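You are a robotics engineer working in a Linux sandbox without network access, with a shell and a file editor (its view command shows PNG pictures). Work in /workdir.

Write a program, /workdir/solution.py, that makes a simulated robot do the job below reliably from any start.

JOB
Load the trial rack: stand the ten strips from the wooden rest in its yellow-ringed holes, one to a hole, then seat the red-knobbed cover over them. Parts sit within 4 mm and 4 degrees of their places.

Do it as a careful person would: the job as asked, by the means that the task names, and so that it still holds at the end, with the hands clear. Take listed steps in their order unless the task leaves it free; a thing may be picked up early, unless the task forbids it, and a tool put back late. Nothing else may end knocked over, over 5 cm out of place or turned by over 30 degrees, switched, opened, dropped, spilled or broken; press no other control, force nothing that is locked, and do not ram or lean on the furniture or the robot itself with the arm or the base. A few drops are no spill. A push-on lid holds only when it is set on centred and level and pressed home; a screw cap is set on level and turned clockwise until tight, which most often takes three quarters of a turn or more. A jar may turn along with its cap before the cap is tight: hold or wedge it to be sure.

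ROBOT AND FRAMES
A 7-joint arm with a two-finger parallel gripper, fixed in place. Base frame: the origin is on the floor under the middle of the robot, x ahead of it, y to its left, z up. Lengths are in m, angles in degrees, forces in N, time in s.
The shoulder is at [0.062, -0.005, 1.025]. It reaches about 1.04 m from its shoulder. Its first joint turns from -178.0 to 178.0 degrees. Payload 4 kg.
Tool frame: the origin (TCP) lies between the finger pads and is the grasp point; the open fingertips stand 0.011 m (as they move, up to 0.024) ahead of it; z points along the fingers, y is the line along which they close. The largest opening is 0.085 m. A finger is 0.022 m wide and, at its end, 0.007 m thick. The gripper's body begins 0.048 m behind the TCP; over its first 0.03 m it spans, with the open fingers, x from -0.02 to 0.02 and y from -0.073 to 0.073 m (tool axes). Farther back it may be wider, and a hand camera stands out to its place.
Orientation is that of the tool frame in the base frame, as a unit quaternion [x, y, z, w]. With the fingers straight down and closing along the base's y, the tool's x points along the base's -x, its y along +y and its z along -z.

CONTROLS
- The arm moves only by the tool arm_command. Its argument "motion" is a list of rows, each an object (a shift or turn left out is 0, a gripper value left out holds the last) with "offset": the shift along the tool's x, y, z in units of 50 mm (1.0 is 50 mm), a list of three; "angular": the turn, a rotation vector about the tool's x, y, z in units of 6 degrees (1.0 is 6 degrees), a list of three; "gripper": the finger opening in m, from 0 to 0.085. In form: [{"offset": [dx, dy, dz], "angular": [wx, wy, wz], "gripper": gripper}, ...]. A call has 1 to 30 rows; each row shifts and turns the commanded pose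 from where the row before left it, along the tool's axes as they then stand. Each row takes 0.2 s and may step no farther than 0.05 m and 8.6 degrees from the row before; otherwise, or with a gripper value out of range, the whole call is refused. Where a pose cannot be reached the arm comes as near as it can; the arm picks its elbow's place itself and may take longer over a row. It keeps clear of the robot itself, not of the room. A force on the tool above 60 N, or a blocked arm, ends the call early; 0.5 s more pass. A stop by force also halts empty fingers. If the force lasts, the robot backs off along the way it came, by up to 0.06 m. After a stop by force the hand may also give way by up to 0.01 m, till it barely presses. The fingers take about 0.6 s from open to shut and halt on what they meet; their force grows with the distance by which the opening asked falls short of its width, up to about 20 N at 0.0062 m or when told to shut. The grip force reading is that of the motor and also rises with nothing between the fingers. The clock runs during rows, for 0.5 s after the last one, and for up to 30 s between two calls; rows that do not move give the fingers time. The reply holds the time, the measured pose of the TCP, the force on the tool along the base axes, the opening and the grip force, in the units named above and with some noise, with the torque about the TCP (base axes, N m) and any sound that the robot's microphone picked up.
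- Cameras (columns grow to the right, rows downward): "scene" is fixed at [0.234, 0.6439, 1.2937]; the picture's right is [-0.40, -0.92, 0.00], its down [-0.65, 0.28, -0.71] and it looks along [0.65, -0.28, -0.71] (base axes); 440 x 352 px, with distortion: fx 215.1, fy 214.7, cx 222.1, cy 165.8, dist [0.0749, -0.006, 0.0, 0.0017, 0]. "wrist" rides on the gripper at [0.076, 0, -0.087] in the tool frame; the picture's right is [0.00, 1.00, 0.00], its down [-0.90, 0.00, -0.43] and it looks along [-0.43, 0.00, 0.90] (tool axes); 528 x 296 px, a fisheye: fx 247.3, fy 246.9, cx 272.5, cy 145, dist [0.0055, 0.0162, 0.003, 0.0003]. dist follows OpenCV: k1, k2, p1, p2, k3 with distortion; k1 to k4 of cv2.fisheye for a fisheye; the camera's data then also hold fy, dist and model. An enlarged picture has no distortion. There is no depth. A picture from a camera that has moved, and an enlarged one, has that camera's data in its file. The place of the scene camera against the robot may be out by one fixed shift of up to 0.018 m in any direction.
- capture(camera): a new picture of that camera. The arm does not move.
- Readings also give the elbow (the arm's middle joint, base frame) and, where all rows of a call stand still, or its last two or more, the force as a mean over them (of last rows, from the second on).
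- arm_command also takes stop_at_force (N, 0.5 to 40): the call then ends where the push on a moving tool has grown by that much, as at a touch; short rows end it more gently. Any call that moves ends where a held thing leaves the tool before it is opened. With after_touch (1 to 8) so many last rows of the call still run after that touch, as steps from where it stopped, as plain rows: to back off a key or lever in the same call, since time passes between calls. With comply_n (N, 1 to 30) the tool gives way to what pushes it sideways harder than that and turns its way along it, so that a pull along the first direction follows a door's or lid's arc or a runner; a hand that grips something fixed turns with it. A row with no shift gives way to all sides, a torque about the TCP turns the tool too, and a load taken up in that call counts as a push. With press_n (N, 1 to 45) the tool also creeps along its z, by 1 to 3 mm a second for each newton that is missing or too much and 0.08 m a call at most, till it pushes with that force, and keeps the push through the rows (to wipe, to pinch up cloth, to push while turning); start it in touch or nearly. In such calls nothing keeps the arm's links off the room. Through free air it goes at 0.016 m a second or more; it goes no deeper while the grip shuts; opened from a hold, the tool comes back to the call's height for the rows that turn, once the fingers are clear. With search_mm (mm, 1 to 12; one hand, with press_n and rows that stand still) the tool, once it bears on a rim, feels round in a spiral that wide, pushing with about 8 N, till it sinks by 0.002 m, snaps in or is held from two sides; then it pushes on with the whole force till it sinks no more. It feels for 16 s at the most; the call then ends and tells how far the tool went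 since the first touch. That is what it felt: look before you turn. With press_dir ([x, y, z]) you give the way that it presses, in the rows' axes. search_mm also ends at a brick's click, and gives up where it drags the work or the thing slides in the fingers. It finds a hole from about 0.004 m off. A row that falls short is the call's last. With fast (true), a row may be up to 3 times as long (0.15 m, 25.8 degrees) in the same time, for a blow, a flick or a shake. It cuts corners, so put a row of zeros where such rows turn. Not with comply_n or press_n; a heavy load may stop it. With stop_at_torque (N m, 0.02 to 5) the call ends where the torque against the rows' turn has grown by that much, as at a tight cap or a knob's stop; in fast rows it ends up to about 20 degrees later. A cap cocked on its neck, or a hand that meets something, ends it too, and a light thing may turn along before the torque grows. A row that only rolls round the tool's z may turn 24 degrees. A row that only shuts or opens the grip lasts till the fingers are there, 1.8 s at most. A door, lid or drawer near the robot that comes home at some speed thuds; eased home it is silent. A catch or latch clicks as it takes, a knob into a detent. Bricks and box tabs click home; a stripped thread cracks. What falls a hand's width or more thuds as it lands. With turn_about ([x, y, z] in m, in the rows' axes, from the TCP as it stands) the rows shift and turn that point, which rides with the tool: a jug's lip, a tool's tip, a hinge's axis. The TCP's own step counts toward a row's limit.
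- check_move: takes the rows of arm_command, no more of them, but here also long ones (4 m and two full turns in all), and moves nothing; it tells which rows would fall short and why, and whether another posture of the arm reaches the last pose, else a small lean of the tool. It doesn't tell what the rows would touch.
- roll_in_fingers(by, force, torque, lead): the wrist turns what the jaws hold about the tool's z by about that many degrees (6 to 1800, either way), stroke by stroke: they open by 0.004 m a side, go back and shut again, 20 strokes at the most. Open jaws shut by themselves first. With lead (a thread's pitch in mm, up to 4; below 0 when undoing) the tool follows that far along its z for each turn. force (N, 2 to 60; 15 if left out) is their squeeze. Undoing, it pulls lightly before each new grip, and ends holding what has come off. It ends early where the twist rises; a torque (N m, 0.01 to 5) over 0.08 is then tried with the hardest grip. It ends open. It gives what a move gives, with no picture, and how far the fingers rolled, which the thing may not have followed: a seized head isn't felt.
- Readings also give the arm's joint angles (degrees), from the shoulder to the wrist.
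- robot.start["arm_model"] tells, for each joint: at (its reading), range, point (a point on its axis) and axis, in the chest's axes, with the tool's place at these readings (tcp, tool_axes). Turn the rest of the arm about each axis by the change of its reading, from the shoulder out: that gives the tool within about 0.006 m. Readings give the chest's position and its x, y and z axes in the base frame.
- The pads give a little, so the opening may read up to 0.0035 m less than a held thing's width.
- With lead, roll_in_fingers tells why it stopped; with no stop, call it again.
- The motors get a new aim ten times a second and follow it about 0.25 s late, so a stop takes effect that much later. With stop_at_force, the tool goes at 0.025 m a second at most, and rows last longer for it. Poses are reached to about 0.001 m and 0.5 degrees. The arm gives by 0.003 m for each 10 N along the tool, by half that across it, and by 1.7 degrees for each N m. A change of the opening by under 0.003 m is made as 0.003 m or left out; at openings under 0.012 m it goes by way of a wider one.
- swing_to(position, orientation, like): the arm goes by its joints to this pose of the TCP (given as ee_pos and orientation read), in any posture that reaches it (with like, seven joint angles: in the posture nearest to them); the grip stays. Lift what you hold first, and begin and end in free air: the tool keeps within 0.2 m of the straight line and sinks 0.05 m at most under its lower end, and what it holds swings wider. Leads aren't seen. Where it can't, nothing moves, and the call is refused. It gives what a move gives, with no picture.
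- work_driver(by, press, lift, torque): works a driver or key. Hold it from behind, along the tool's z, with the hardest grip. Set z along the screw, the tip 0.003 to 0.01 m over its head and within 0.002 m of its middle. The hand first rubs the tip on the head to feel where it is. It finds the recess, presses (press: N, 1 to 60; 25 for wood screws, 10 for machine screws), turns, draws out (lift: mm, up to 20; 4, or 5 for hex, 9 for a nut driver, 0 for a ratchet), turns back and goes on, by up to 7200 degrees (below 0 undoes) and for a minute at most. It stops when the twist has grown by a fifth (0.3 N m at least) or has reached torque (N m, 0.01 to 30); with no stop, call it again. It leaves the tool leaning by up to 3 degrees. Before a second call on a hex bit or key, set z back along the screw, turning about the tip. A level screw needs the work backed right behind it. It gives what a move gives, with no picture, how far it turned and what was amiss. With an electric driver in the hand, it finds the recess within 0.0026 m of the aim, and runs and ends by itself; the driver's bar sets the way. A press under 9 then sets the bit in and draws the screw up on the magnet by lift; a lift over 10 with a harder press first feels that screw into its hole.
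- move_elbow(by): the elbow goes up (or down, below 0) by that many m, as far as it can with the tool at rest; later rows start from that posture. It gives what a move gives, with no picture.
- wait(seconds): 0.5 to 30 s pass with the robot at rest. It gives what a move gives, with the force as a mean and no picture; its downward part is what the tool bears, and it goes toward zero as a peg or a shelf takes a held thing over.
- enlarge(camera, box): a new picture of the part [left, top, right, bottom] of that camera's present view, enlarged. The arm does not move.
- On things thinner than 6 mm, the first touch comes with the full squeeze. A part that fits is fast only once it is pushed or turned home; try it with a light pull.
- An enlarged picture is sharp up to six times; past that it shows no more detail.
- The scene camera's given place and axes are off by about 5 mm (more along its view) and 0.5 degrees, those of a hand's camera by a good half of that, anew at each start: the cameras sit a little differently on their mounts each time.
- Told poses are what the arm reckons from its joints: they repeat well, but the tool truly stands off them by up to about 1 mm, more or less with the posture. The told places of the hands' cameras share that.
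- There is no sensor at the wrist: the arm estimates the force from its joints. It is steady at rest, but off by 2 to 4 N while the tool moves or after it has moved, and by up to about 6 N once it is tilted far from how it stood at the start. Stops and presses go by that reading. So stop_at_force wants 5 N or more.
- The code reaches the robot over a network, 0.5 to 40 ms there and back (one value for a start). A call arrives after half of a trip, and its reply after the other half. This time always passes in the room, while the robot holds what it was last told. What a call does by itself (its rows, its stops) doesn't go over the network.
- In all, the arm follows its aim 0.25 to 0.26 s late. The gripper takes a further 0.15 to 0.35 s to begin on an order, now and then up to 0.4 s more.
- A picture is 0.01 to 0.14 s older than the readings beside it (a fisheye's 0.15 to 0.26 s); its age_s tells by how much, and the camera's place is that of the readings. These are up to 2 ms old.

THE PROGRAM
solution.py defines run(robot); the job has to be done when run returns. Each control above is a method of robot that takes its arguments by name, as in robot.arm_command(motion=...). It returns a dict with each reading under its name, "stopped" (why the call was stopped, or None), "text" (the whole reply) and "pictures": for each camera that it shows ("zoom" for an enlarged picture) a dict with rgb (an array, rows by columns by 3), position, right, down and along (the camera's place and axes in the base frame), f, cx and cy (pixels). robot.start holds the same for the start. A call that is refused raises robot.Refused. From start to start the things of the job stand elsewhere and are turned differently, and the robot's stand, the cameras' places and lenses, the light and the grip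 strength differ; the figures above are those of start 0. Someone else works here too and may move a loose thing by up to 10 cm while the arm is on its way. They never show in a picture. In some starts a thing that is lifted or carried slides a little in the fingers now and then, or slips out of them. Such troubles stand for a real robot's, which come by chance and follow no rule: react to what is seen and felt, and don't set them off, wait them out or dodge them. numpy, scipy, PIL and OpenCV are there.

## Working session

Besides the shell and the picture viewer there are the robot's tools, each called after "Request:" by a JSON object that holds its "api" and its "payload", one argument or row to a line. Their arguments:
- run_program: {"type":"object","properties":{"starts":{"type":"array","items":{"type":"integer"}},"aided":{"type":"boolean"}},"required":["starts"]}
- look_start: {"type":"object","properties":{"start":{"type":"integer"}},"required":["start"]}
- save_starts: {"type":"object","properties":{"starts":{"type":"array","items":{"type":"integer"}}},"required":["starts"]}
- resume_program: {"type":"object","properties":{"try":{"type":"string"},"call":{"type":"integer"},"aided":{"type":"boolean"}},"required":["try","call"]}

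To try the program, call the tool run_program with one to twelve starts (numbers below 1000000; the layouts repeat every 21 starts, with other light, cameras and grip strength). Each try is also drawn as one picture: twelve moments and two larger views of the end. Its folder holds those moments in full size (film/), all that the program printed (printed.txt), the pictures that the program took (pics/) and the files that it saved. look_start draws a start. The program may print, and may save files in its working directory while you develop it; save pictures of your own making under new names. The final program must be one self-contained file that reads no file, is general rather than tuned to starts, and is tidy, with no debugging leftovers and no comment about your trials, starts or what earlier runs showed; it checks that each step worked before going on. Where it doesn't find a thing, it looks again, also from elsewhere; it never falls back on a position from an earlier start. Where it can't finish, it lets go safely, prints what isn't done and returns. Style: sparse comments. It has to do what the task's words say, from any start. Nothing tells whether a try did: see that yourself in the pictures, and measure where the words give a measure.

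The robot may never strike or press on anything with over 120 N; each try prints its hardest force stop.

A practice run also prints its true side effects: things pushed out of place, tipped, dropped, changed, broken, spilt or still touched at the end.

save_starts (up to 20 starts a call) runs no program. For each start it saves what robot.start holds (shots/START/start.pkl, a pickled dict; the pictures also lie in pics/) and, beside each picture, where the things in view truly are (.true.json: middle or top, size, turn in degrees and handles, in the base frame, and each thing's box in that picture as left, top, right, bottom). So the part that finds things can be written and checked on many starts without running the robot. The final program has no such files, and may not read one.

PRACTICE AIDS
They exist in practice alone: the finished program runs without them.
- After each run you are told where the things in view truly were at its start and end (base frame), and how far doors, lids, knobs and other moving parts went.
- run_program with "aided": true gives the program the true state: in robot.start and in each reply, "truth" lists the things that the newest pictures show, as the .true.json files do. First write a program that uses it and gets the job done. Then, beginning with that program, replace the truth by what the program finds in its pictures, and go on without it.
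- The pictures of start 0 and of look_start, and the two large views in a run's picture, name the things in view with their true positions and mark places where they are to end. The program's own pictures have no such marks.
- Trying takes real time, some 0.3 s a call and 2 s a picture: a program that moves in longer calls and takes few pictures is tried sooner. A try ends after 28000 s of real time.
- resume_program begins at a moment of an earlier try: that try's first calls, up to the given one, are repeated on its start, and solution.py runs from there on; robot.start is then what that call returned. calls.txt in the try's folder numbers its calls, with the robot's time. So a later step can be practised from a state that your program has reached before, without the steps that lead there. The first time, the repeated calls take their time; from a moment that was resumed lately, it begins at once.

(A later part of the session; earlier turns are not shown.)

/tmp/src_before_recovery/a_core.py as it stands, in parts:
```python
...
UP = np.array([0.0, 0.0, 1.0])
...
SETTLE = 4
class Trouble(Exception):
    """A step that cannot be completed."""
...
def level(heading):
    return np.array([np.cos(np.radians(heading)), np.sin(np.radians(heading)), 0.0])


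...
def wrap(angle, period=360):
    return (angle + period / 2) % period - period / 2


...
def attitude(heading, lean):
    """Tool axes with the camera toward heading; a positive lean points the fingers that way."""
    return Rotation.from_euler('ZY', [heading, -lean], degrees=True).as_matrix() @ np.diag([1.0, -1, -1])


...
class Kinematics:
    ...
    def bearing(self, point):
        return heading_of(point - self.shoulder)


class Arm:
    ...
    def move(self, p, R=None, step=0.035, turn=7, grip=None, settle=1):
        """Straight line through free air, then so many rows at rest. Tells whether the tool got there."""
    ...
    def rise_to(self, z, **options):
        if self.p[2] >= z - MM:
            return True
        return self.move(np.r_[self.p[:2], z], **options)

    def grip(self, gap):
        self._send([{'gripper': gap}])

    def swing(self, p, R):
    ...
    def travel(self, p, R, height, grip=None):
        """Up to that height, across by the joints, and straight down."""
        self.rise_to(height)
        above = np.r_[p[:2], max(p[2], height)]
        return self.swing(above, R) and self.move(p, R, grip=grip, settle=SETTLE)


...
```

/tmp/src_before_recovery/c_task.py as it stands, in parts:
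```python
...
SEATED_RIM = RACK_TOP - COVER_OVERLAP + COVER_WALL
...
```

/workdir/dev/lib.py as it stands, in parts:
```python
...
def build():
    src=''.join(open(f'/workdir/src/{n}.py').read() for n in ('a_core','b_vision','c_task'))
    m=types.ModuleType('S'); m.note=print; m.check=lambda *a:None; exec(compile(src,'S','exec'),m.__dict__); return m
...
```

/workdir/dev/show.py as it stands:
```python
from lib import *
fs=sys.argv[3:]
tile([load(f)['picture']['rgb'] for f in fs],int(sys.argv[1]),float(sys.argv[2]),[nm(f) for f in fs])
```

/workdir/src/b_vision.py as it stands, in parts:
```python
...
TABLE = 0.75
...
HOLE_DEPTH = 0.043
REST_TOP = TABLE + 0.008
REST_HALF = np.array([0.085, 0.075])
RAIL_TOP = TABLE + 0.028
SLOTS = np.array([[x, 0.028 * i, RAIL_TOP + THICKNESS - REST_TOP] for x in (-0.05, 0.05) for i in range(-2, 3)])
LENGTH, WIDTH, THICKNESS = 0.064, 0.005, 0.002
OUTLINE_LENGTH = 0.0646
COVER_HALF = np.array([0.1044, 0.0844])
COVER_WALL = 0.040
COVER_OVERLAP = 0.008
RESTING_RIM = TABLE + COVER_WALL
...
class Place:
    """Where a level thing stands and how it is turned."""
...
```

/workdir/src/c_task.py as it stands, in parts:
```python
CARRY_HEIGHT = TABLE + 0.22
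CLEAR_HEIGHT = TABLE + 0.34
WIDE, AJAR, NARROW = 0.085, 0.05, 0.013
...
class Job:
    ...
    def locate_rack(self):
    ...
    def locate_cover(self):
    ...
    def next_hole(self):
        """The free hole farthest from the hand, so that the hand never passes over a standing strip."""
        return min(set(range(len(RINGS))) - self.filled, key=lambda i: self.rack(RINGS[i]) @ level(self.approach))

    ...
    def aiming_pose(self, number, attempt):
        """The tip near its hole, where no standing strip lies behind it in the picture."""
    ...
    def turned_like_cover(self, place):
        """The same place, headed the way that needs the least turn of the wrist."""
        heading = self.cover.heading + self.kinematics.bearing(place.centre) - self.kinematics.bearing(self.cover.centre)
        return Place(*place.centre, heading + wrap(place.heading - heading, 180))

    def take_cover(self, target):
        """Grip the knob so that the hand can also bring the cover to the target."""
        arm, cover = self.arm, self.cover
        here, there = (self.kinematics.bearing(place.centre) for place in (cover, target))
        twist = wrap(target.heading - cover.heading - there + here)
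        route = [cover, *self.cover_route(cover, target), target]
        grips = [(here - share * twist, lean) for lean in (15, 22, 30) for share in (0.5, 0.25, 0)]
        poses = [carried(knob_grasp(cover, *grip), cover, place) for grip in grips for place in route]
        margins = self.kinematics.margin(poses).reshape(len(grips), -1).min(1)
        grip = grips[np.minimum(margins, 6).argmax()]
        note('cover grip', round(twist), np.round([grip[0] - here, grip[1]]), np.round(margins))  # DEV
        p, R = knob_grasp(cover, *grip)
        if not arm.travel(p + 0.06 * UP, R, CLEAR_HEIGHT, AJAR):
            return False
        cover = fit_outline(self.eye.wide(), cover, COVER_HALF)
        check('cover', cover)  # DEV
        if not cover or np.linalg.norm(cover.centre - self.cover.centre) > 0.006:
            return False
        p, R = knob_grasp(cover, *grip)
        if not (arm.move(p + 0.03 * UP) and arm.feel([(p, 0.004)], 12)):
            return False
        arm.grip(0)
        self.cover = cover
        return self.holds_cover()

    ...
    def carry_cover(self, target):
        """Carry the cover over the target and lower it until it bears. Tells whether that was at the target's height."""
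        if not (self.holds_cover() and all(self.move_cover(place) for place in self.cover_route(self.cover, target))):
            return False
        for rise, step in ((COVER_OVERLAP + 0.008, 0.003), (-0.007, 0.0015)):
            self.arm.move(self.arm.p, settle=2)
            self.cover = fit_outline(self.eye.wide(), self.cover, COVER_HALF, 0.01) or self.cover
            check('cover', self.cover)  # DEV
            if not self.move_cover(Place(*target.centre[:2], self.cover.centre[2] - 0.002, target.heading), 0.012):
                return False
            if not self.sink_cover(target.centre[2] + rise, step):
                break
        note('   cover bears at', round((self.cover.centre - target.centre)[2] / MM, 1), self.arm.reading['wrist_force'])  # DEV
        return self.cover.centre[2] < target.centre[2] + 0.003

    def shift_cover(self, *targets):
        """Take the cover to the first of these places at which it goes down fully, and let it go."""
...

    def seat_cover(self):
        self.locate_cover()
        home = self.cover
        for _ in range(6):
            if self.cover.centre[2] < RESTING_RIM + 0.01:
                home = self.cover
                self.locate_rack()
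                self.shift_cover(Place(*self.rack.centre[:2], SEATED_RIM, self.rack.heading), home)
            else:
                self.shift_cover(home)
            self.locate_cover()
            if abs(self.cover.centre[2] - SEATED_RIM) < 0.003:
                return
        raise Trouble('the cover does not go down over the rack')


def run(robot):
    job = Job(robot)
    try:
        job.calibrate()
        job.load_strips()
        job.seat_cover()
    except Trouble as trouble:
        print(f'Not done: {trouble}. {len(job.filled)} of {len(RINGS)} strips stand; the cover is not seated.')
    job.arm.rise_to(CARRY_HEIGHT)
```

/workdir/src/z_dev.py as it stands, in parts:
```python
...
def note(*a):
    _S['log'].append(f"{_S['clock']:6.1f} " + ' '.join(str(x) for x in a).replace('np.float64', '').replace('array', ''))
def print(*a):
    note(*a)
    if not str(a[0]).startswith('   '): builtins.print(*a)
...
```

Request:
{"api": "run_program", "payload": {
  "starts": [140,141,142]
}}

```text
start 140: the program crashed; ended at 0 s after 0 calls; force stops 0; side effects: none; picture: runs/023_start140/film.png
truly, at the start (base frame, m): trial rack middle [0.761, 0.2, 0.775], turned 97.0 degrees; test strip middle [0.652, 0.028, 0.779], turned 3.0 degrees; test strip middle [0.651, 0.0, 0.779], turned 0.0 degrees; test strip middle [0.649, -0.028, 0.779], turned 1.0 degrees; test strip middle [0.651, -0.056, 0.779], turned -2.0 degrees; test strip middle [0.65, -0.084, 0.779], turned 4.0 degrees; test strip middle [0.751, 0.03, 0.779], turned 0.0 degrees; test strip middle [0.75, 0.002, 0.779], turned 4.0 degrees; test strip middle [0.754, -0.026, 0.779], turned 3.0 degrees; trial cover middle [0.736, 0.453, 0.782], turned -85.0 degrees;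 wooden rest middle [0.701, -0.027, 0.764], turned -89.0 degrees
truly, at the end (base frame, m): trial rack middle [0.761, 0.2, 0.775], turned 97.0 degrees; test strip middle [0.652, 0.028, 0.779], turned 3.0 degrees; test strip middle [0.651, 0.0, 0.779], turned 0.0 degrees; test strip middle [0.649, -0.028, 0.779], turned 1.0 degrees; test strip middle [0.651, -0.056, 0.779], turned -2.0 degrees; test strip middle [0.65, -0.084, 0.779], turned 4.0 degrees; test strip middle [0.751, 0.03, 0.779], turned 0.0 degrees; test strip middle [0.75, 0.002, 0.779], turned 4.0 degrees; test strip middle [0.754, -0.026, 0.779], turned 3.0 degrees; trial cover middle [0.736, 0.453, 0.782], turned -85.0 degrees; wooden rest middle [0.701, -0.027, 0.764], turned -89.0 degrees
Traceback (most recent call last):
  File "solution.py", line 291, in <module>
    SLOTS = np.array([[x, 0.028 * i, RAIL_TOP + THICKNESS - REST_TOP] for x in (-0.05, 0.05) for i in range(-2, 3)])
                                                ^^^^^^^^^
NameError: name 'THICKNESS' is not defined

start 141: the program crashed; ended at 0 s after 0 calls; force stops 0; side effects: none; picture: runs/023_start141/film.png
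truly, at the start (base frame, m): trial rack middle [0.649, 0.299, 0.775], turned 120.0 degrees; test strip middle [0.603, 0.084, 0.779], turned 14.0 degrees; test strip middle [0.607, 0.057, 0.779], turned 11.0 degrees; test strip middle [0.61, 0.029, 0.779], turned 11.0 degrees; test strip middle [0.622, -0.026, 0.779], turned 15.0 degrees; test strip middle [0.723, -0.005, 0.779], turned 9.0 degrees; trial cover middle [0.651, 0.535, 0.782], turned 2.0 degrees; wooden rest middle [0.662, 0.04, 0.764], turned -78.0 degrees
truly, at the end (base frame, m): trial rack middle [0.649, 0.299, 0.775], turned 120.0 degrees; test strip middle [0.603, 0.084, 0.779], turned 14.0 degrees; test strip middle [0.607, 0.057, 0.779], turned 11.0 degrees; test strip middle [0.61, 0.029, 0.779], turned 11.0 degrees; test strip middle [0.622, -0.026, 0.779], turned 15.0 degrees; test strip middle [0.723, -0.005, 0.779], turned 9.0 degrees; trial cover middle [0.651, 0.535, 0.782], turned 2.0 degrees; wooden rest middle [0.662, 0.04, 0.764], turned -78.0 degrees
Traceback (most recent call last):
  File "solution.py", line 291, in <module>
    SLOTS = np.array([[x, 0.028 * i, RAIL_TOP + THICKNESS - REST_TOP] for x in (-0.05, 0.05) for i in range(-2, 3)])
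                                                ^^^^^^^^^
NameError: name 'THICKNESS' is not defined

start 142: the program crashed; ended at 0 s after 0 calls; force stops 0; side effects: none; picture: runs/023_start142/film.png
truly, at the start (base frame, m): trial rack middle [0.686, 0.063, 0.775], turned -168.0 degrees; test strip middle [0.579, -0.142, 0.779], turned 16.0 degrees; test strip middle [0.584, -0.17, 0.779], turned 13.0 degrees; test strip middle [0.588, -0.198, 0.779], turned 13.0 degrees; test strip middle [0.597, -0.224, 0.779], turned 11.0 degrees; test strip middle [0.602, -0.252, 0.779], turned 17.0 degrees; test strip middle [0.694, -0.2, 0.779], turned 14.0 degrees; test strip middle [0.703, -0.227, 0.779], turned 11.0 degrees; trial cover middle [0.658, 0.35, 0.782], turned -81.0 degrees; wooden rest middle [0.64, -0.185, 0.764], turned -76.0 degrees
truly, at the end (base frame, m): trial rack middle [0.686, 0.063, 0.775], turned -168.0 degrees; test strip middle [0.579, -0.142, 0.779], turned 16.0 degrees; test strip middle [0.584, -0.17, 0.779], turned 13.0 degrees; test strip middle [0.588, -0.198, 0.779], turned 13.0 degrees; test strip middle [0.597, -0.224, 0.779], turned 11.0 degrees; test strip middle [0.602, -0.252, 0.779], turned 17.0 degrees; test strip middle [0.694, -0.2, 0.779], turned 14.0 degrees; test strip middle [0.703, -0.227, 0.779], turned 11.0 degrees; trial cover middle [0.658, 0.35, 0.782], turned -81.0 degrees; wooden rest middle [0.64, -0.185, 0.764], turned -76.0 degrees
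Traceback (most recent call last):
  File "solution.py", line 291, in <module>
    SLOTS = np.array([[x, 0.028 * i, RAIL_TOP + THICKNESS - REST_TOP] for x in (-0.05, 0.05) for i in range(-2, 3)])
                                                ^^^^^^^^^
NameError: name 'THICKNESS' is not defined
```

```bash
cd /workdir && python3 - <<'E'
p='src/b_vision.py'; s=open(p).read()
s=s.replace("LENGTH, WIDTH, THICKNESS = 0.064, 0.005, 0.002\nOUTLINE_LENGTH = 0.0646\n","")
s=s.replace("REST_TOP = TABLE + 0.008\n","LENGTH, WIDTH, THICKNESS = 0.064, 0.005, 0.002\nOUTLINE_LENGTH = 0.0646\nREST_TOP = TABLE + 0.008\n")
open(p,'w').write(s)
p='src/c_task.py'; s=open(p).read()
s=s.replace('''        heading = self.cover.heading + self.kinematics.bearing(place.centre) - self.kinematics.bearing(self.cover.centre)
''','''        here, there = (self.kinematics.bearing(spot.centre) for spot in (self.cover, place))
        heading = self.cover.heading + there - here
''')
s=s.replace('"""Carry the cover over the target and lower it until it bears. Tells whether that was at the target\'s height."""','"""Carry the cover over the target and lower it until it bears. Tells whether it went down fully."""')
open(p,'w').write(s)
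E
cat > build.sh <<'E'
#!/bin/bash
# build.sh dev [extra.py] | final
cd /workdir
if [ "$1" = final ]; then cat src/a_core.py src/b_vision.py src/c_task.py | grep -v '# DEV$' > solution.py
else cat src/a_core.py src/b_vision.py src/c_task.py src/z_dev.py $2 > solution.py; fi
python3 - <<'P'
import ast,builtins,symtable
src=open('solution.py').read(); g={}; exec(compile(src,'solution.py','exec'),g)
def walk(t):
    for s in t.get_symbols():
        if s.is_global() and s.is_referenced() and s.get_name() not in g and not hasattr(builtins,s.get_name()): print('UNDEFINED',s.get_name(),t.get_name())
    for c in t.get_children(): walk(c)
walk(symtable.symtable(src,'s','exec'))
T=ast.parse(src)
known={n.name for n in ast.walk(T) if isinstance(n,ast.FunctionDef)}|{n.attr for n in ast.walk(T) if isinstance(n,ast.Attribute) and isinstance(n.ctx,ast.Store)}
for n in ast.walk(T):
    if isinstance(n,ast.Attribute) and isinstance(n.value,ast.Name) and n.value.id in('self','arm','job') and n.attr not in known: print('NO ATTR',n.attr,n.lineno)
print(len(src.split('\n')),'lines')
P
E
./build.sh final; ./build.sh dev
```

```text
UNDEFINED y top
UNDEFINED i top
UNDEFINED x top
1174 lines
UNDEFINED y top
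UNDEFINED i top
UNDEFINED x top
1256 lines
```

Request:
{"api": "run_program", "payload": {
  "starts": [140,141,142],
  "aided": true
}}

```text
start 140: the program ran to its end; ended at 486 s after 267 calls; force stops 0; side effects: none; picture: runs/024_start140/film.png
truly, at the start (base frame, m): trial rack middle [0.761, 0.2, 0.775], turned 97.0 degrees; test strip middle [0.652, 0.028, 0.779], turned 3.0 degrees; test strip middle [0.651, 0.0, 0.779], turned 0.0 degrees; test strip middle [0.649, -0.028, 0.779], turned 1.0 degrees; test strip middle [0.651, -0.056, 0.779], turned -2.0 degrees; test strip middle [0.65, -0.084, 0.779], turned 4.0 degrees; test strip middle [0.751, 0.03, 0.779], turned 0.0 degrees; test strip middle [0.75, 0.002, 0.779], turned 4.0 degrees; test strip middle [0.754, -0.026, 0.779], turned 3.0 degrees; trial cover middle [0.736, 0.453, 0.782], turned -85.0 degrees; wooden rest middle [0.701, -0.027, 0.764], turned -89.0 degrees
truly, at the end (base frame, m): trial rack middle [0.761, 0.2, 0.775], turned 97.0 degrees; test strip middle [0.764, 0.178, 0.789], turned 70.0 degrees; test strip middle [0.76, 0.204, 0.789], turned 2.0 degrees; test strip middle [0.757, 0.228, 0.789], turned 2.0 degrees; test strip middle [0.755, 0.254, 0.789], turned 2.0 degrees; trial cover middle [0.736, 0.453, 0.782], turned -85.0 degrees; flask cup middle [0.92, 0.525, 0.982], turned 90.0 degrees; vacuum flask middle [0.92, 0.525, 0.876], turned 90.0 degrees; enamel mug middle [1.015, 0.46, 0.79], turned 50.0 degrees; spare strip middle [0.966, 0.307, 0.755], turned 90.0 degrees; top-up tub middle [0.98, 0.3, 0.775], turned 88.0 degrees; spare strip middle [0.976, 0.308, 0.755], turned 93.0 degrees; spare strip middle [0.985,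 0.293, 0.755], turned 92.0 degrees; spare strip middle [0.995, 0.282, 0.755], turned 90.0 degrees; spare strip middle [1.005, 0.29, 0.755], turned 89.0 degrees; spare strip middle [1.015, 0.286, 0.755], turned 87.0 degrees
Not done: the cover does not go down over the rack. 10 of 10 strips stand; the cover is not seated.

start 141: the program ran to its end; ended at 520 s after 273 calls; force stops 0; side effects: none; picture: runs/024_start141/film.png
truly, at the start (base frame, m): trial rack middle [0.649, 0.299, 0.775], turned 120.0 degrees; test strip middle [0.603, 0.084, 0.779], turned 14.0 degrees; test strip middle [0.607, 0.057, 0.779], turned 11.0 degrees; test strip middle [0.61, 0.029, 0.779], turned 11.0 degrees; test strip middle [0.622, -0.026, 0.779], turned 15.0 degrees; test strip middle [0.723, -0.005, 0.779], turned 9.0 degrees; trial cover middle [0.651, 0.535, 0.782], turned 2.0 degrees; wooden rest middle [0.662, 0.04, 0.764], turned -78.0 degrees
truly, at the end (base frame, m): trial rack middle [0.649, 0.299, 0.775], turned 120.0 degrees; test strip middle [0.601, 0.304, 0.789], turned 25.0 degrees; test strip middle [0.589, 0.326, 0.789], turned 25.0 degrees; test strip middle [0.623, 0.345, 0.789], turned 25.0 degrees; trial cover middle [0.651, 0.535, 0.782], turned 2.0 degrees; flask cup middle [0.82, 0.625, 0.982], turned 90.0 degrees; vacuum flask middle [0.82, 0.625, 0.876], turned 90.0 degrees; spare strip middle [0.856, 0.407, 0.755], turned 93.0 degrees; enamel mug middle [0.915, 0.56, 0.79], turned 50.0 degrees; spare strip middle [0.866, 0.406, 0.755], turned 90.0 degrees; top-up tub middle [0.88, 0.4, 0.775], turned 88.0 degrees; spare strip middle [0.876, 0.408, 0.755], turned 93.0 degrees; spare strip middle [0.885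, 0.393, 0.755], turned 92.0 degrees; spare strip middle [0.895, 0.382, 0.755], turned 90.0 degrees; spare strip middle [0.905, 0.389, 0.755], turned 89.0 degrees; spare strip middle [0.915, 0.386, 0.755], turned 87.0 degrees
Not done: the cover does not go down over the rack. 10 of 10 strips stand; the cover is not seated.

start 142: the program ran to its end; ended at 526 s after 248 calls; force stops 0; side effects: none; picture: runs/024_start142/film.png
truly, at the start (base frame, m): trial rack middle [0.686, 0.063, 0.775], turned -168.0 degrees; test strip middle [0.579, -0.142, 0.779], turned 16.0 degrees; test strip middle [0.584, -0.17, 0.779], turned 13.0 degrees; test strip middle [0.588, -0.198, 0.779], turned 13.0 degrees; test strip middle [0.597, -0.224, 0.779], turned 11.0 degrees; test strip middle [0.602, -0.252, 0.779], turned 17.0 degrees; test strip middle [0.694, -0.2, 0.779], turned 14.0 degrees; test strip middle [0.703, -0.227, 0.779], turned 11.0 degrees; trial cover middle [0.658, 0.35, 0.782], turned -81.0 degrees; wooden rest middle [0.64, -0.185, 0.764], turned -76.0 degrees
truly, at the end (base frame, m): trial rack middle [0.686, 0.063, 0.775], turned -168.0 degrees; test strip middle [0.641, 0.013, 0.789], turned 106.0 degrees; test strip middle [0.667, 0.019, 0.789], turned 83.0 degrees; test strip middle [0.691, 0.024, 0.789], turned 106.0 degrees; test strip middle [0.717, 0.03, 0.789], turned 106.0 degrees; test strip middle [0.741, 0.036, 0.789], turned 83.0 degrees; trial cover middle [0.686, 0.064, 0.824], turned -168.0 degrees; spare strip middle [0.846, 0.195, 0.755], turned 91.0 degrees; wooden rest middle [0.64, -0.185, 0.764], turned -76.0 degrees; spare strip middle [0.856, 0.207, 0.755], turned 93.0 degrees; top-up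 tub middle [0.88, 0.2, 0.775], turned 88.0 degrees; spare strip middle [0.866, 0.206, 0.755], turned 90.0 degrees; spare strip middle [0.876, 0.208, 0.755], turned 93.0 degrees; spare strip middle [0.886, 0.193, 0.755], turned 92.0 degrees; spare strip middle [0.895, 0.182, 0.755], turned 90.0 degrees; spare strip middle [0.905, 0.189, 0.755], turned 89.0 degrees
```

```bash
cd /workdir; for s in 140 141 142; do echo == $s; awk '/sight_cover/&&!f{f=1} f' runs/024_start$s/log.txt | head -28 | cut -c1-190; done; tail -60 runs/024_start140/calls.txt | head -30 | cut -c1-200
```

```text
== 140
 394.2   [193 sight_cover]
 394.2       outline [24 19 17 22] [-1.1  0.6  0.9  0.8]
 394.2 cover [736. 453. 791.] 94.8 ('err', ([ 0.09, -0.43,  1.44]), (-0.2), 0)
 398.7   [197 locate_rack]
 398.7 rack [762. 200. 800.] 96.6 ('err', ([0.77, 0.37, 0.25]), (-0.4), 0)
 398.7 cover grip 20 [-10.  22.] [-120. -115. -113.   24.   25.   26.   46.   47.   47.]
 403.2    stopped: None clock: 403.2 ee_pos: [0.7245, 0.3842, 1.0883] orientation: [0.961, 0.188, 0.197, -0.038] w
 405.4    stopped: None clock: 405.4 ee_pos: [0.7226, 0.3834, 1.098] orientation: [0.961, 0.187, 0.201, -0.04] wri
 410.9   [205 sight_cover]
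 410.9       outline [24 19 18 22] [ 0.  -0.1  0.9  0.8]
 410.9 cover [736. 452. 791.] 94.8 ('err', ([ 0.11, -0.56,  1.45]), (-0.2), 0)
 414.7   [208 locate_rack]
 414.7 rack [762. 200. 800.] 96.6 ('err', ([0.61, 0.34, 0.03]), (-0.4), 0)
 414.7 cover grip 20 [-10.  22.] [-120. -115. -113.   24.   25.   26.   46.   47.   47.]
 419.2    stopped: None clock: 419.2 ee_pos: [0.7244, 0.3847, 1.089] orientation: [0.961, 0.188, 0.198, -0.038] wr
 421.6    stopped: None clock: 421.6 ee_pos: [0.7229, 0.3835, 1.0971] orientation: [0.961, 0.187, 0.2, -0.041] wri
 426.1   [215 sight_cover]
 426.1       outline [24 20 18 23] [0.  0.2 0.8 0.8]
 426.1 cover [736. 453. 791.] 94.8 ('err', ([ 0.13, -0.32,  1.3 ]), (-0.2), 0)
 429.9   [218 locate_rack]
 429.9 rack [762. 200. 800.] 96.5 ('err', ([0.91, 0.25, 0.3 ]), (-0.5), 0)
 429.9 cover grip 20 [-10.  22.] [-121. -115. -114.   24.   25.   26.   46.   47.   47.]
 434.7    stopped: None clock: 434.7 ee_pos: [0.7245, 0.3847, 1.0889] orientation: [0.962, 0.187, 0.197, -0.039] w
 436.9    stopped: None clock: 436.9 ee_pos: [0.7221, 0.3836, 1.0975] orientation: [0.961, 0.187, 0.201, -0.039] w
 442.1   [225 sight_cover]
 442.1       outline [23 21 15 22] [-0.  -0.1  0.9  0.8]
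 442.1 cover [736. 453. 791.] 94.8 ('err', ([ 0.13, -0.45,  1.36]), (-0.2), 0)
 445.8   [228 locate_rack]
== 141
 428.0   [201 sight_cover]
 428.0       outline [24 22 20 23] [ 0.7 -0.2  0.3 -0.3]
 428.0 cover [651. 535. 790.] 1.7 ('err', ([0.47, 0.18, 0.84]), (-0.3), 0)
 433.1   [205 locate_rack]
 433.1 rack [650. 299. 800.] 119.8 ('err', ([ 0.79,  0.12, -0.01]), (-0.2), 0)
 433.1 cover grip -47 [23. 22.] [-69. -35. -22.  28.  33.  35.  47.  51.  53.]
 437.6    stopped: None clock: 437.6 ee_pos: [0.6407, 0.4883, 1.0895] orientation: [0.853, 0.483, 0.172, -0.096] w
 439.8    stopped: None clock: 439.8 ee_pos: [0.639, 0.4873, 1.0982] orientation: [0.852, 0.483, 0.176, -0.098] wr
 443.6   [212 sight_cover]
 443.6       outline [24 22 21 24] [-0.4 -0.1  0.3 -0.2]
 443.6 cover [651. 535. 790.] 1.8 ('err', ([0.05, 0.11, 0.8 ]), (-0.2), 0)
 447.8   [215 locate_rack]
 447.8 rack [650. 299. 800.] 119.8 ('err', ([0.7 , 0.17, 0.02]), (-0.2), 0)
 447.8 cover grip -47 [23. 22.] [-67. -33. -20.  28.  33.  35.  47.  51.  53.]
 452.4    stopped: None clock: 452.4 ee_pos: [0.6406, 0.4881, 1.0894] orientation: [0.852, 0.485, 0.172, -0.096] w
 454.5    stopped: None clock: 454.5 ee_pos: [0.6393, 0.487, 1.0982] orientation: [0.851, 0.485, 0.177, -0.097] wr
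 458.4   [222 sight_cover]
 458.4       outline [23 22 20 24] [ 0.1 -0.1  0.2 -0.2]
 458.4 cover [651. 535. 790.] 1.8 ('err', ([ 0.18, -0.01,  0.73]), (-0.2), 0)
 462.6   [225 locate_rack]
 462.6 rack [650. 299. 800.] 119.8 ('err', ([0.72, 0.19, 0.21]), (-0.2), 0)
 462.6 cover grip -47 [23. 22.] [-67. -33. -20.  28.  33.  35.  47.  51.  53.]
 466.8    stopped: None clock: 466.8 ee_pos: [0.6401, 0.4886, 1.089] orientation: [0.853, 0.484, 0.172, -0.094] wr
 468.9    stopped: None clock: 468.9 ee_pos: [0.6387, 0.487, 1.098] orientation: [0.852, 0.484, 0.177, -0.095] wri
 472.8   [232 sight_cover]
 472.8       outline [23 22 21 19] [-0.1  0.1 -0.  -0.2]
 472.8 cover [651. 535. 790.] 1.8 ('err', ([0.11, 0.06, 0.49]), (-0.2), 0)
 477.9   [236 locate_rack]
== 142
 449.5   [193 sight_cover]
 449.5       outline [24 22 22 24] [0.5 0.5 0.6 1.1]
 449.5 cover [659. 350. 791.] 99.1 ('err', ([0.62, 0.07, 1.07]), (0.1), 0)
 453.9   [197 locate_rack]
 453.9 rack [686.  63. 800.] -167.6 ('err', ([ 0.49, -0.33, -0.11]), (0.4), 0)
 453.9 cover grip -62 [31. 15.] [54. 57. 51. 52. 55. 52. 44. 47. 43.]
 461.2   [201 take_cover]
 461.2       outline [10 24 21 19] [-0.   0.7 -1.2 -0. ]
 461.2 cover [659. 351. 789.] 99.0 ('err', ([ 0.6 ,  0.79, -0.08]), (0.0), 0)
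 475.4 MOVED trial cover [0.658, 0.35, 0.782] -81.0 [0.572, 0.359, 0.782] -81.0
 475.4   [210 sight_cover]
 475.4       outline [23 22 22  8] [ 2.8 -0.5  0.4 -0.5]
 480.6   [214 sight_cover]
 480.6       outline [24 22 22 24] [-0.2  0.2  0.8  1.3]
 480.6 cover [573. 359. 791.] 99.3 ('err', ([ 1.2 , -0.5 ,  1.32]), (0.3), 0)
 484.4   [217 locate_rack]
 484.4 rack [687.  63. 800.] -167.6 ('err', ([ 0.52, -0.21, -0.06]), (0.4), 0)
 484.4 cover grip -58 [29. 15.] [58. 55. 53. 51. 47. 45. 43. 39. 36.]
 491.1   [221 take_cover]
 491.1       outline [17 24 23  4] [-0.   0.9 -1.6 -0.1]
 491.1 cover [573. 359. 789.] 99.3 ('err', ([ 1.19,  0.37, -0.23]), (0.3), 0)
 507.4   [231 carry_cover]
 507.4       outline [ 2 13 12 11] [-0.6  0.1  0.1  0.6]
 507.4 cover [686.  63. 885.] 13.0 ('err', ([-0.07, -1.1 , -0.39]), (-0.0), 0)
 512.5   [235 carry_cover]
 512.5       outline [ 4 16 16 10] [-0.2 -0.3  0.7 -0.3]
 512.5 cover [686.  62. 849.] 12.1 ('err', ([ 0.36, -0.51, -0.85]), (0.1), 0)
 517.0    cover bears at -7.0 [-0.4, 2.5, 8.9]
196 398.7 s arm_command
197 398.7 s enlarge
198 400.4 s arm_command
199 403.2 s arm_command
200 404.3 s arm_command
201 405.4 s arm_command
202 407.3 s swing_to
203 408.6 s arm_command
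204 410.9 s arm_command
205 411.0 s enlarge
206 413.2 s swing_to
207 414.7 s arm_command
208 414.7 s enlarge
209 416.3 s arm_command
210 419.2 s arm_command
211 420.5 s arm_command
212 421.6 s arm_command
213 423.6 s swing_to
214 426.1 s arm_command
215 426.1 s enlarge
216 428.4 s swing_to
217 429.9 s arm_command
218 429.9 s enlarge
219 431.6 s arm_command
220 434.7 s arm_command
221 435.8 s arm_command
222 436.9 s arm_command
223 439.6 s swing_to
224 442.1 s arm_command
225 442.1 s enlarge
```

```bash
cd /workdir; sed -n 198,224p runs/024_start142/calls.txt | tr '\n' ';'; ls runs/024_start142/film; cd dev; python3 show.py 4 0.7 ../runs/024_start142/v{201_take_cover,210_sight_cover,221_take_cover,235_carry_cover}.pkl; tail -8 ../runs/024_start142/log.txt | cut -c1-170
```

```text
198 455.6 s arm_command;199 458.7 s swing_to;200 461.2 s arm_command;201 461.2 s capture;202 462.2 s arm_command;203 464.3 s arm_command;204 465.6 s arm_command;205 467.0 s arm_command;206 468.7 s arm_command;207 470.8 s arm_command;208 473.3 s swing_to;209 475.4 s arm_command;210 475.4 s enlarge;211 477.1 s arm_command;212 478.5 s swing_to;213 480.6 s arm_command;214 480.6 s enlarge;215 482.8 s swing_to;216 484.4 s arm_command;217 484.4 s enlarge;218 486.1 s arm_command;219 488.6 s swing_to;220 491.1 s arm_command;221 491.1 s capture;222 492.1 s arm_command;223 494.2 s arm_command;224 496.1 s arm_command;00_0s.png
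01_24s.png
02_56s.png
03_79s.png
04_111s.png
05_142s.png
06_186s.png
07_227s.png
08_299s.png
09_364s.png
10_454s.png
11_526s.png
 512.5   [235 carry_cover]
 512.5       outline [ 4 16 16 10] [-0.2 -0.3  0.7 -0.3]
 512.5 cover [686.  62. 849.] 12.1 ('err', ([ 0.36, -0.51, -0.85]), (0.1), 0)
 517.0    cover bears at -7.0 [-0.4, 2.5, 8.9]
 526.3   [243 sight_cover]
 526.3       outline [24 21 14 21] [0.1 0.5 0.6 1.8]
 526.3 cover [687.  63. 833.] 11.8 ('err', ([ 0.58, -0.73,  1.15]), (-0.2), 0)
 526.3 END filled 10 cover z 0.8326
```

View /workdir/runs/024_start142/film.png

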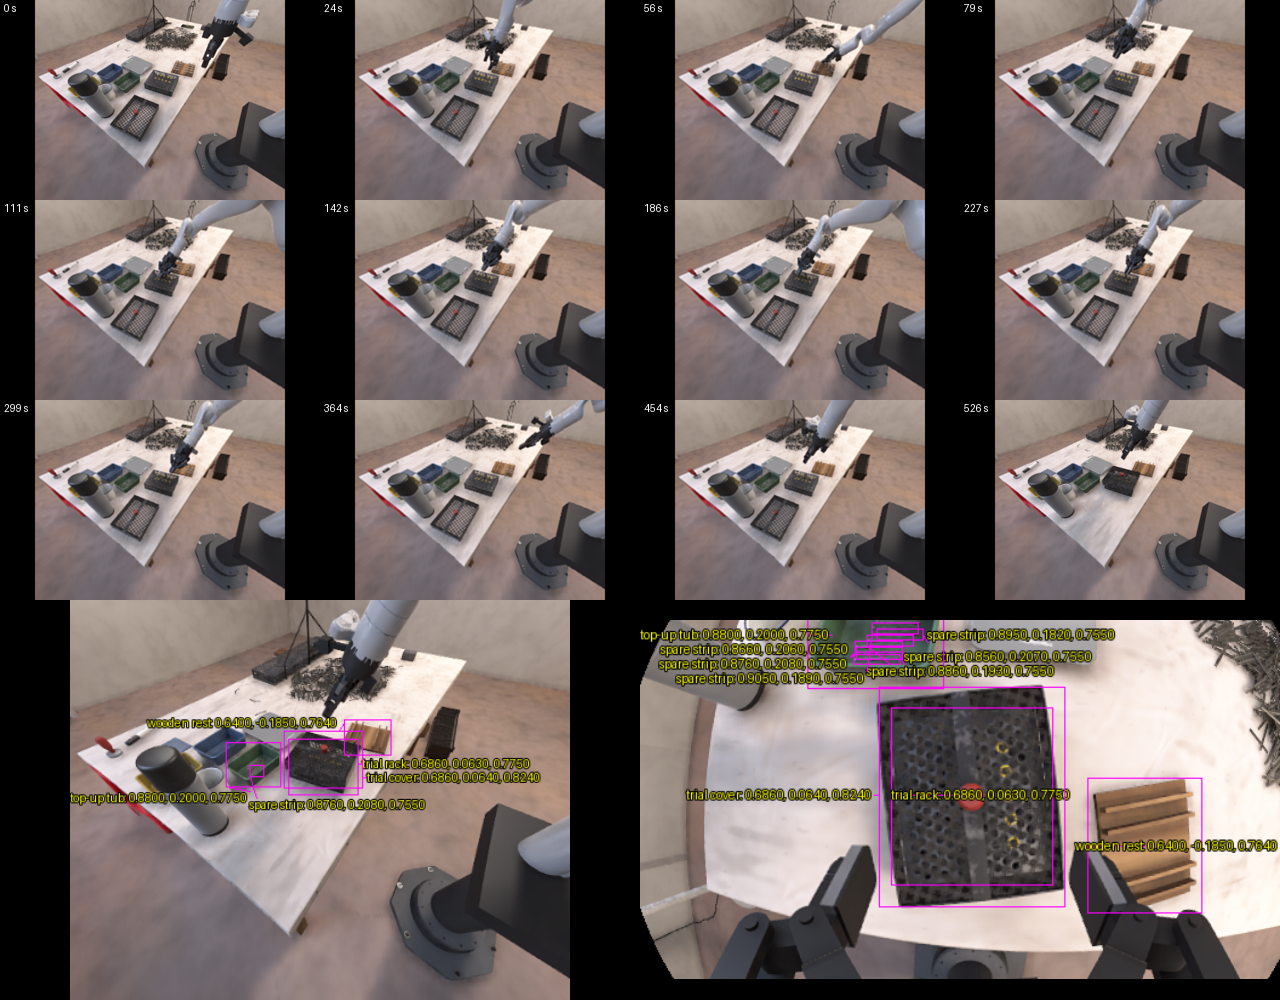

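```bash
cd /workdir && python3 - <<'E'
p='src/c_task.py'; s=open(p).read()
a=s.index("    def seat_cover(self):"); b=s.index("def run(robot):")
s=s[:a]+'''    def seat_cover(self):
        for _ in range(6):
            self.locate_rack()
            self.locate_cover()
            home = self.cover
            self.shift_cover(Place(*self.rack.centre[:2], SEATED_RIM, self.rack.heading), home)
            self.locate_cover()
            if abs(self.cover.centre[2] - SEATED_RIM) < 0.003:
                return
            if self.cover.centre[2] > RESTING_RIM + 0.01:
                self.shift_cover(home)
        raise Trouble('the cover does not go down over the rack')


'''+s[b:]
s=s.replace("if not arm.travel(p + 0.06 * UP, R, CLEAR_HEIGHT, AJAR):","if not arm.move(p + 0.06 * UP, R, grip=AJAR, settle=SETTLE):")
open(p,'w').write(s)
E
cat > src/z_inject.py <<'E'


_stand = Job.stand
_plan = {'n': 0}
def stand(self):
    n = _plan['n']; _plan['n'] += 1; arm = self.arm
    if len(self.filled) >= 3: raise Trouble('enough')
    if n in (0, 2, 4):
        p, R = self.aiming_pose(self.next_hole(), 0)
        if n == 0: arm.rise_to(arm.p[2] + 0.06)
        if n == 2:
            arm.rise_to(CARRY_HEIGHT); q = (self.rest.centre + self.rack.centre) / 2 - 0.13 * level(self.bearing)
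            arm.swing(np.r_[q[:2], CARRY_HEIGHT], attitude(self.bearing + 0.5 * wrap(self.approach - self.bearing), 10))
        if n == 4: arm.travel(p + 0.04 * UP + 0.02 * level(self.approach), R, CARRY_HEIGHT)
        arm.grip(0.02); arm.grip(0); note('STRAY dropped', n, arm.p)
    return _stand(self)
Job.stand = stand
E
./build.sh dev src/z_inject.py
```

```text
UNDEFINED y top
UNDEFINED i top
UNDEFINED x top
1271 lines
```

Request:
{"api": "run_program", "payload": {
  "starts": [143,144,145],
  "aided": true
}}

```text
start 143: the program ran to its end; ended at 842 s after 370 calls; force stops 0; side effects: none; picture: runs/025_start143/film.png
truly, at the start (base frame, m): trial rack middle [0.623, 0.281, 0.775], turned -23.0 degrees; test strip middle [0.623, 0.087, 0.779], turned 11.0 degrees; test strip middle [0.626, 0.059, 0.779], turned 8.0 degrees; test strip middle [0.628, 0.031, 0.779], turned 8.0 degrees; test strip middle [0.634, 0.004, 0.779], turned 6.0 degrees; test strip middle [0.637, -0.024, 0.779], turned 12.0 degrees; test strip middle [0.721, 0.103, 0.779], turned 8.0 degrees; test strip middle [0.724, 0.075, 0.779], turned 12.0 degrees; test strip middle [0.732, 0.048, 0.779], turned 11.0 degrees; test strip middle [0.733, 0.02, 0.779], turned 9.0 degrees; test strip middle [0.739, -0.008, 0.779], turned 6.0 degrees; trial cover middle [0.546, 0.563, 0.782], turned -90.0 degrees; wooden rest middle [0.68, 0.04, 0.764], turned -81.0 degrees
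truly, at the end (base frame, m): trial rack middle [0.623, 0.281, 0.775], turned -23.0 degrees; test strip middle [0.623, 0.087, 0.779], turned 11.0 degrees; test strip middle [0.626, 0.059, 0.779], turned 8.0 degrees; test strip middle [0.628, 0.031, 0.779], turned 8.0 degrees; test strip middle [0.635, 0.004, 0.779], turned 6.0 degrees; test strip middle [0.642, 0.315, 0.789], turned 97.0 degrees; test strip middle [0.618, 0.325, 0.789], turned -109.0 degrees; test strip middle [0.679, 0.266, 0.801], turned 155.0 degrees; test strip middle [0.595, 0.335, 0.789], turned -106.0 degrees; test strip middle [0.789, -0.002, 0.758], turned 19.0 degrees; trial cover middle [0.546, 0.563, 0.782], turned -90.0 degrees; wooden rest middle [0.68, 0.04, 0.764], turned -81.0 degrees; heaped strip middle [0.718, -0.273, 0.754], turned 88.0 degrees; heaped strip middle [0.781, -0.232, 0.751], turned -120.0 degrees; heaped strip middle [0.717, -0.28, 0.759], turned 117.0 degrees; heaped strip middle [0.738, -0.272, 0.761], turned 133.0 degrees
Not done: enough. 3 of 10 strips stand; the cover is not seated.

start 144: the program ran to its end; ended at 1017 s after 431 calls; force stops 0; side effects: trial on the floor; picture: runs/025_start144/film.png
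truly, at the start (base frame, m): trial rack middle [0.64, 0.135, 0.775], turned -179.0 degrees; test strip middle [0.498, -0.049, 0.779], turned 14.0 degrees; test strip middle [0.502, -0.076, 0.779], turned 10.0 degrees; test strip middle [0.505, -0.104, 0.779], turned 11.0 degrees; test strip middle [0.513, -0.131, 0.779], turned 9.0 degrees; test strip middle [0.517, -0.159, 0.779], turned 15.0 degrees; test strip middle [0.595, -0.029, 0.779], turned 10.0 degrees; test strip middle [0.608, -0.083, 0.779], turned 14.0 degrees; test strip middle [0.611, -0.111, 0.779], turned 12.0 degrees; test strip middle [0.618, -0.138, 0.779], turned 9.0 degrees; trial cover middle [0.582, 0.366, 0.782], turned 174.0 degrees; wooden rest middle [0.557, -0.094, 0.764], turned -78.0 degrees
truly, at the end (base frame, m): 
Not done: enough. 3 of 10 strips stand; the cover is not seated.

start 145: the program ran to its end; ended at 5262 s after 2135 calls; force stops 0; side effects: trial on the floor; picture: runs/025_start145/film.png
truly, at the start (base frame, m): trial rack middle [0.668, 0.235, 0.775], turned -113.0 degrees; test strip middle [0.556, 0.051, 0.779], turned -7.0 degrees; test strip middle [0.55, 0.023, 0.779], turned -11.0 degrees; test strip middle [0.542, -0.004, 0.779], turned -10.0 degrees; test strip middle [0.54, -0.032, 0.779], turned -12.0 degrees; test strip middle [0.533, -0.059, 0.779], turned -6.0 degrees; test strip middle [0.648, 0.007, 0.779], turned -6.0 degrees; test strip middle [0.646, -0.021, 0.779], turned -7.0 degrees; test strip middle [0.639, -0.048, 0.779], turned -9.0 degrees; test strip middle [0.636, -0.076, 0.779], turned -12.0 degrees; trial cover middle [0.628, 0.503, 0.782], turned -79.0 degrees; wooden rest middle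 [0.594, -0.012, 0.764], turned -99.0 degrees
truly, at the end (base frame, m): trial rack middle [0.668, 0.235, 0.775], turned -113.0 degrees; test strip middle [0.555, 0.047, 0.779], turned -7.0 degrees; test strip middle [0.55, 0.023, 0.779], turned -11.0 degrees; test strip middle [0.534, -0.059, 0.779], turned -6.0 degrees; test strip middle [0.602, 0.037, 0.761], turned -163.0 degrees; test strip middle [0.675, 0.237, 0.78], turned -94.0 degrees; test strip middle [0.673, 0.293, 0.801], turned -87.0 degrees; test strip middle [0.632, -0.052, 0.779], turned 9.0 degrees; trial cover middle [0.628, 0.503, 0.782], turned -79.0 degrees; wooden rest middle [0.595, -0.012, 0.764], turned -99.0 degrees; heaped strip middle [0.768, -0.323, 0.754], turned 88.0 degrees; heaped strip middle [0.768, -0.33, 0.759], turned 117.0 degrees; heaped strip middle [0.768, -0.333, 0.757], turned 84.0 degrees; heaped strip middle [0.788, -0.322, 0.761], turned 133.0 degrees; heaped strip middle [0.831, -0.282, 0.751], turned -120.0 degrees; heaped strip middle [0.8, -0.325, 0.755], turned 141.0 degrees
Not done: the strips do not go into their holes. 0 of 10 strips stand; the cover is not seated.
```

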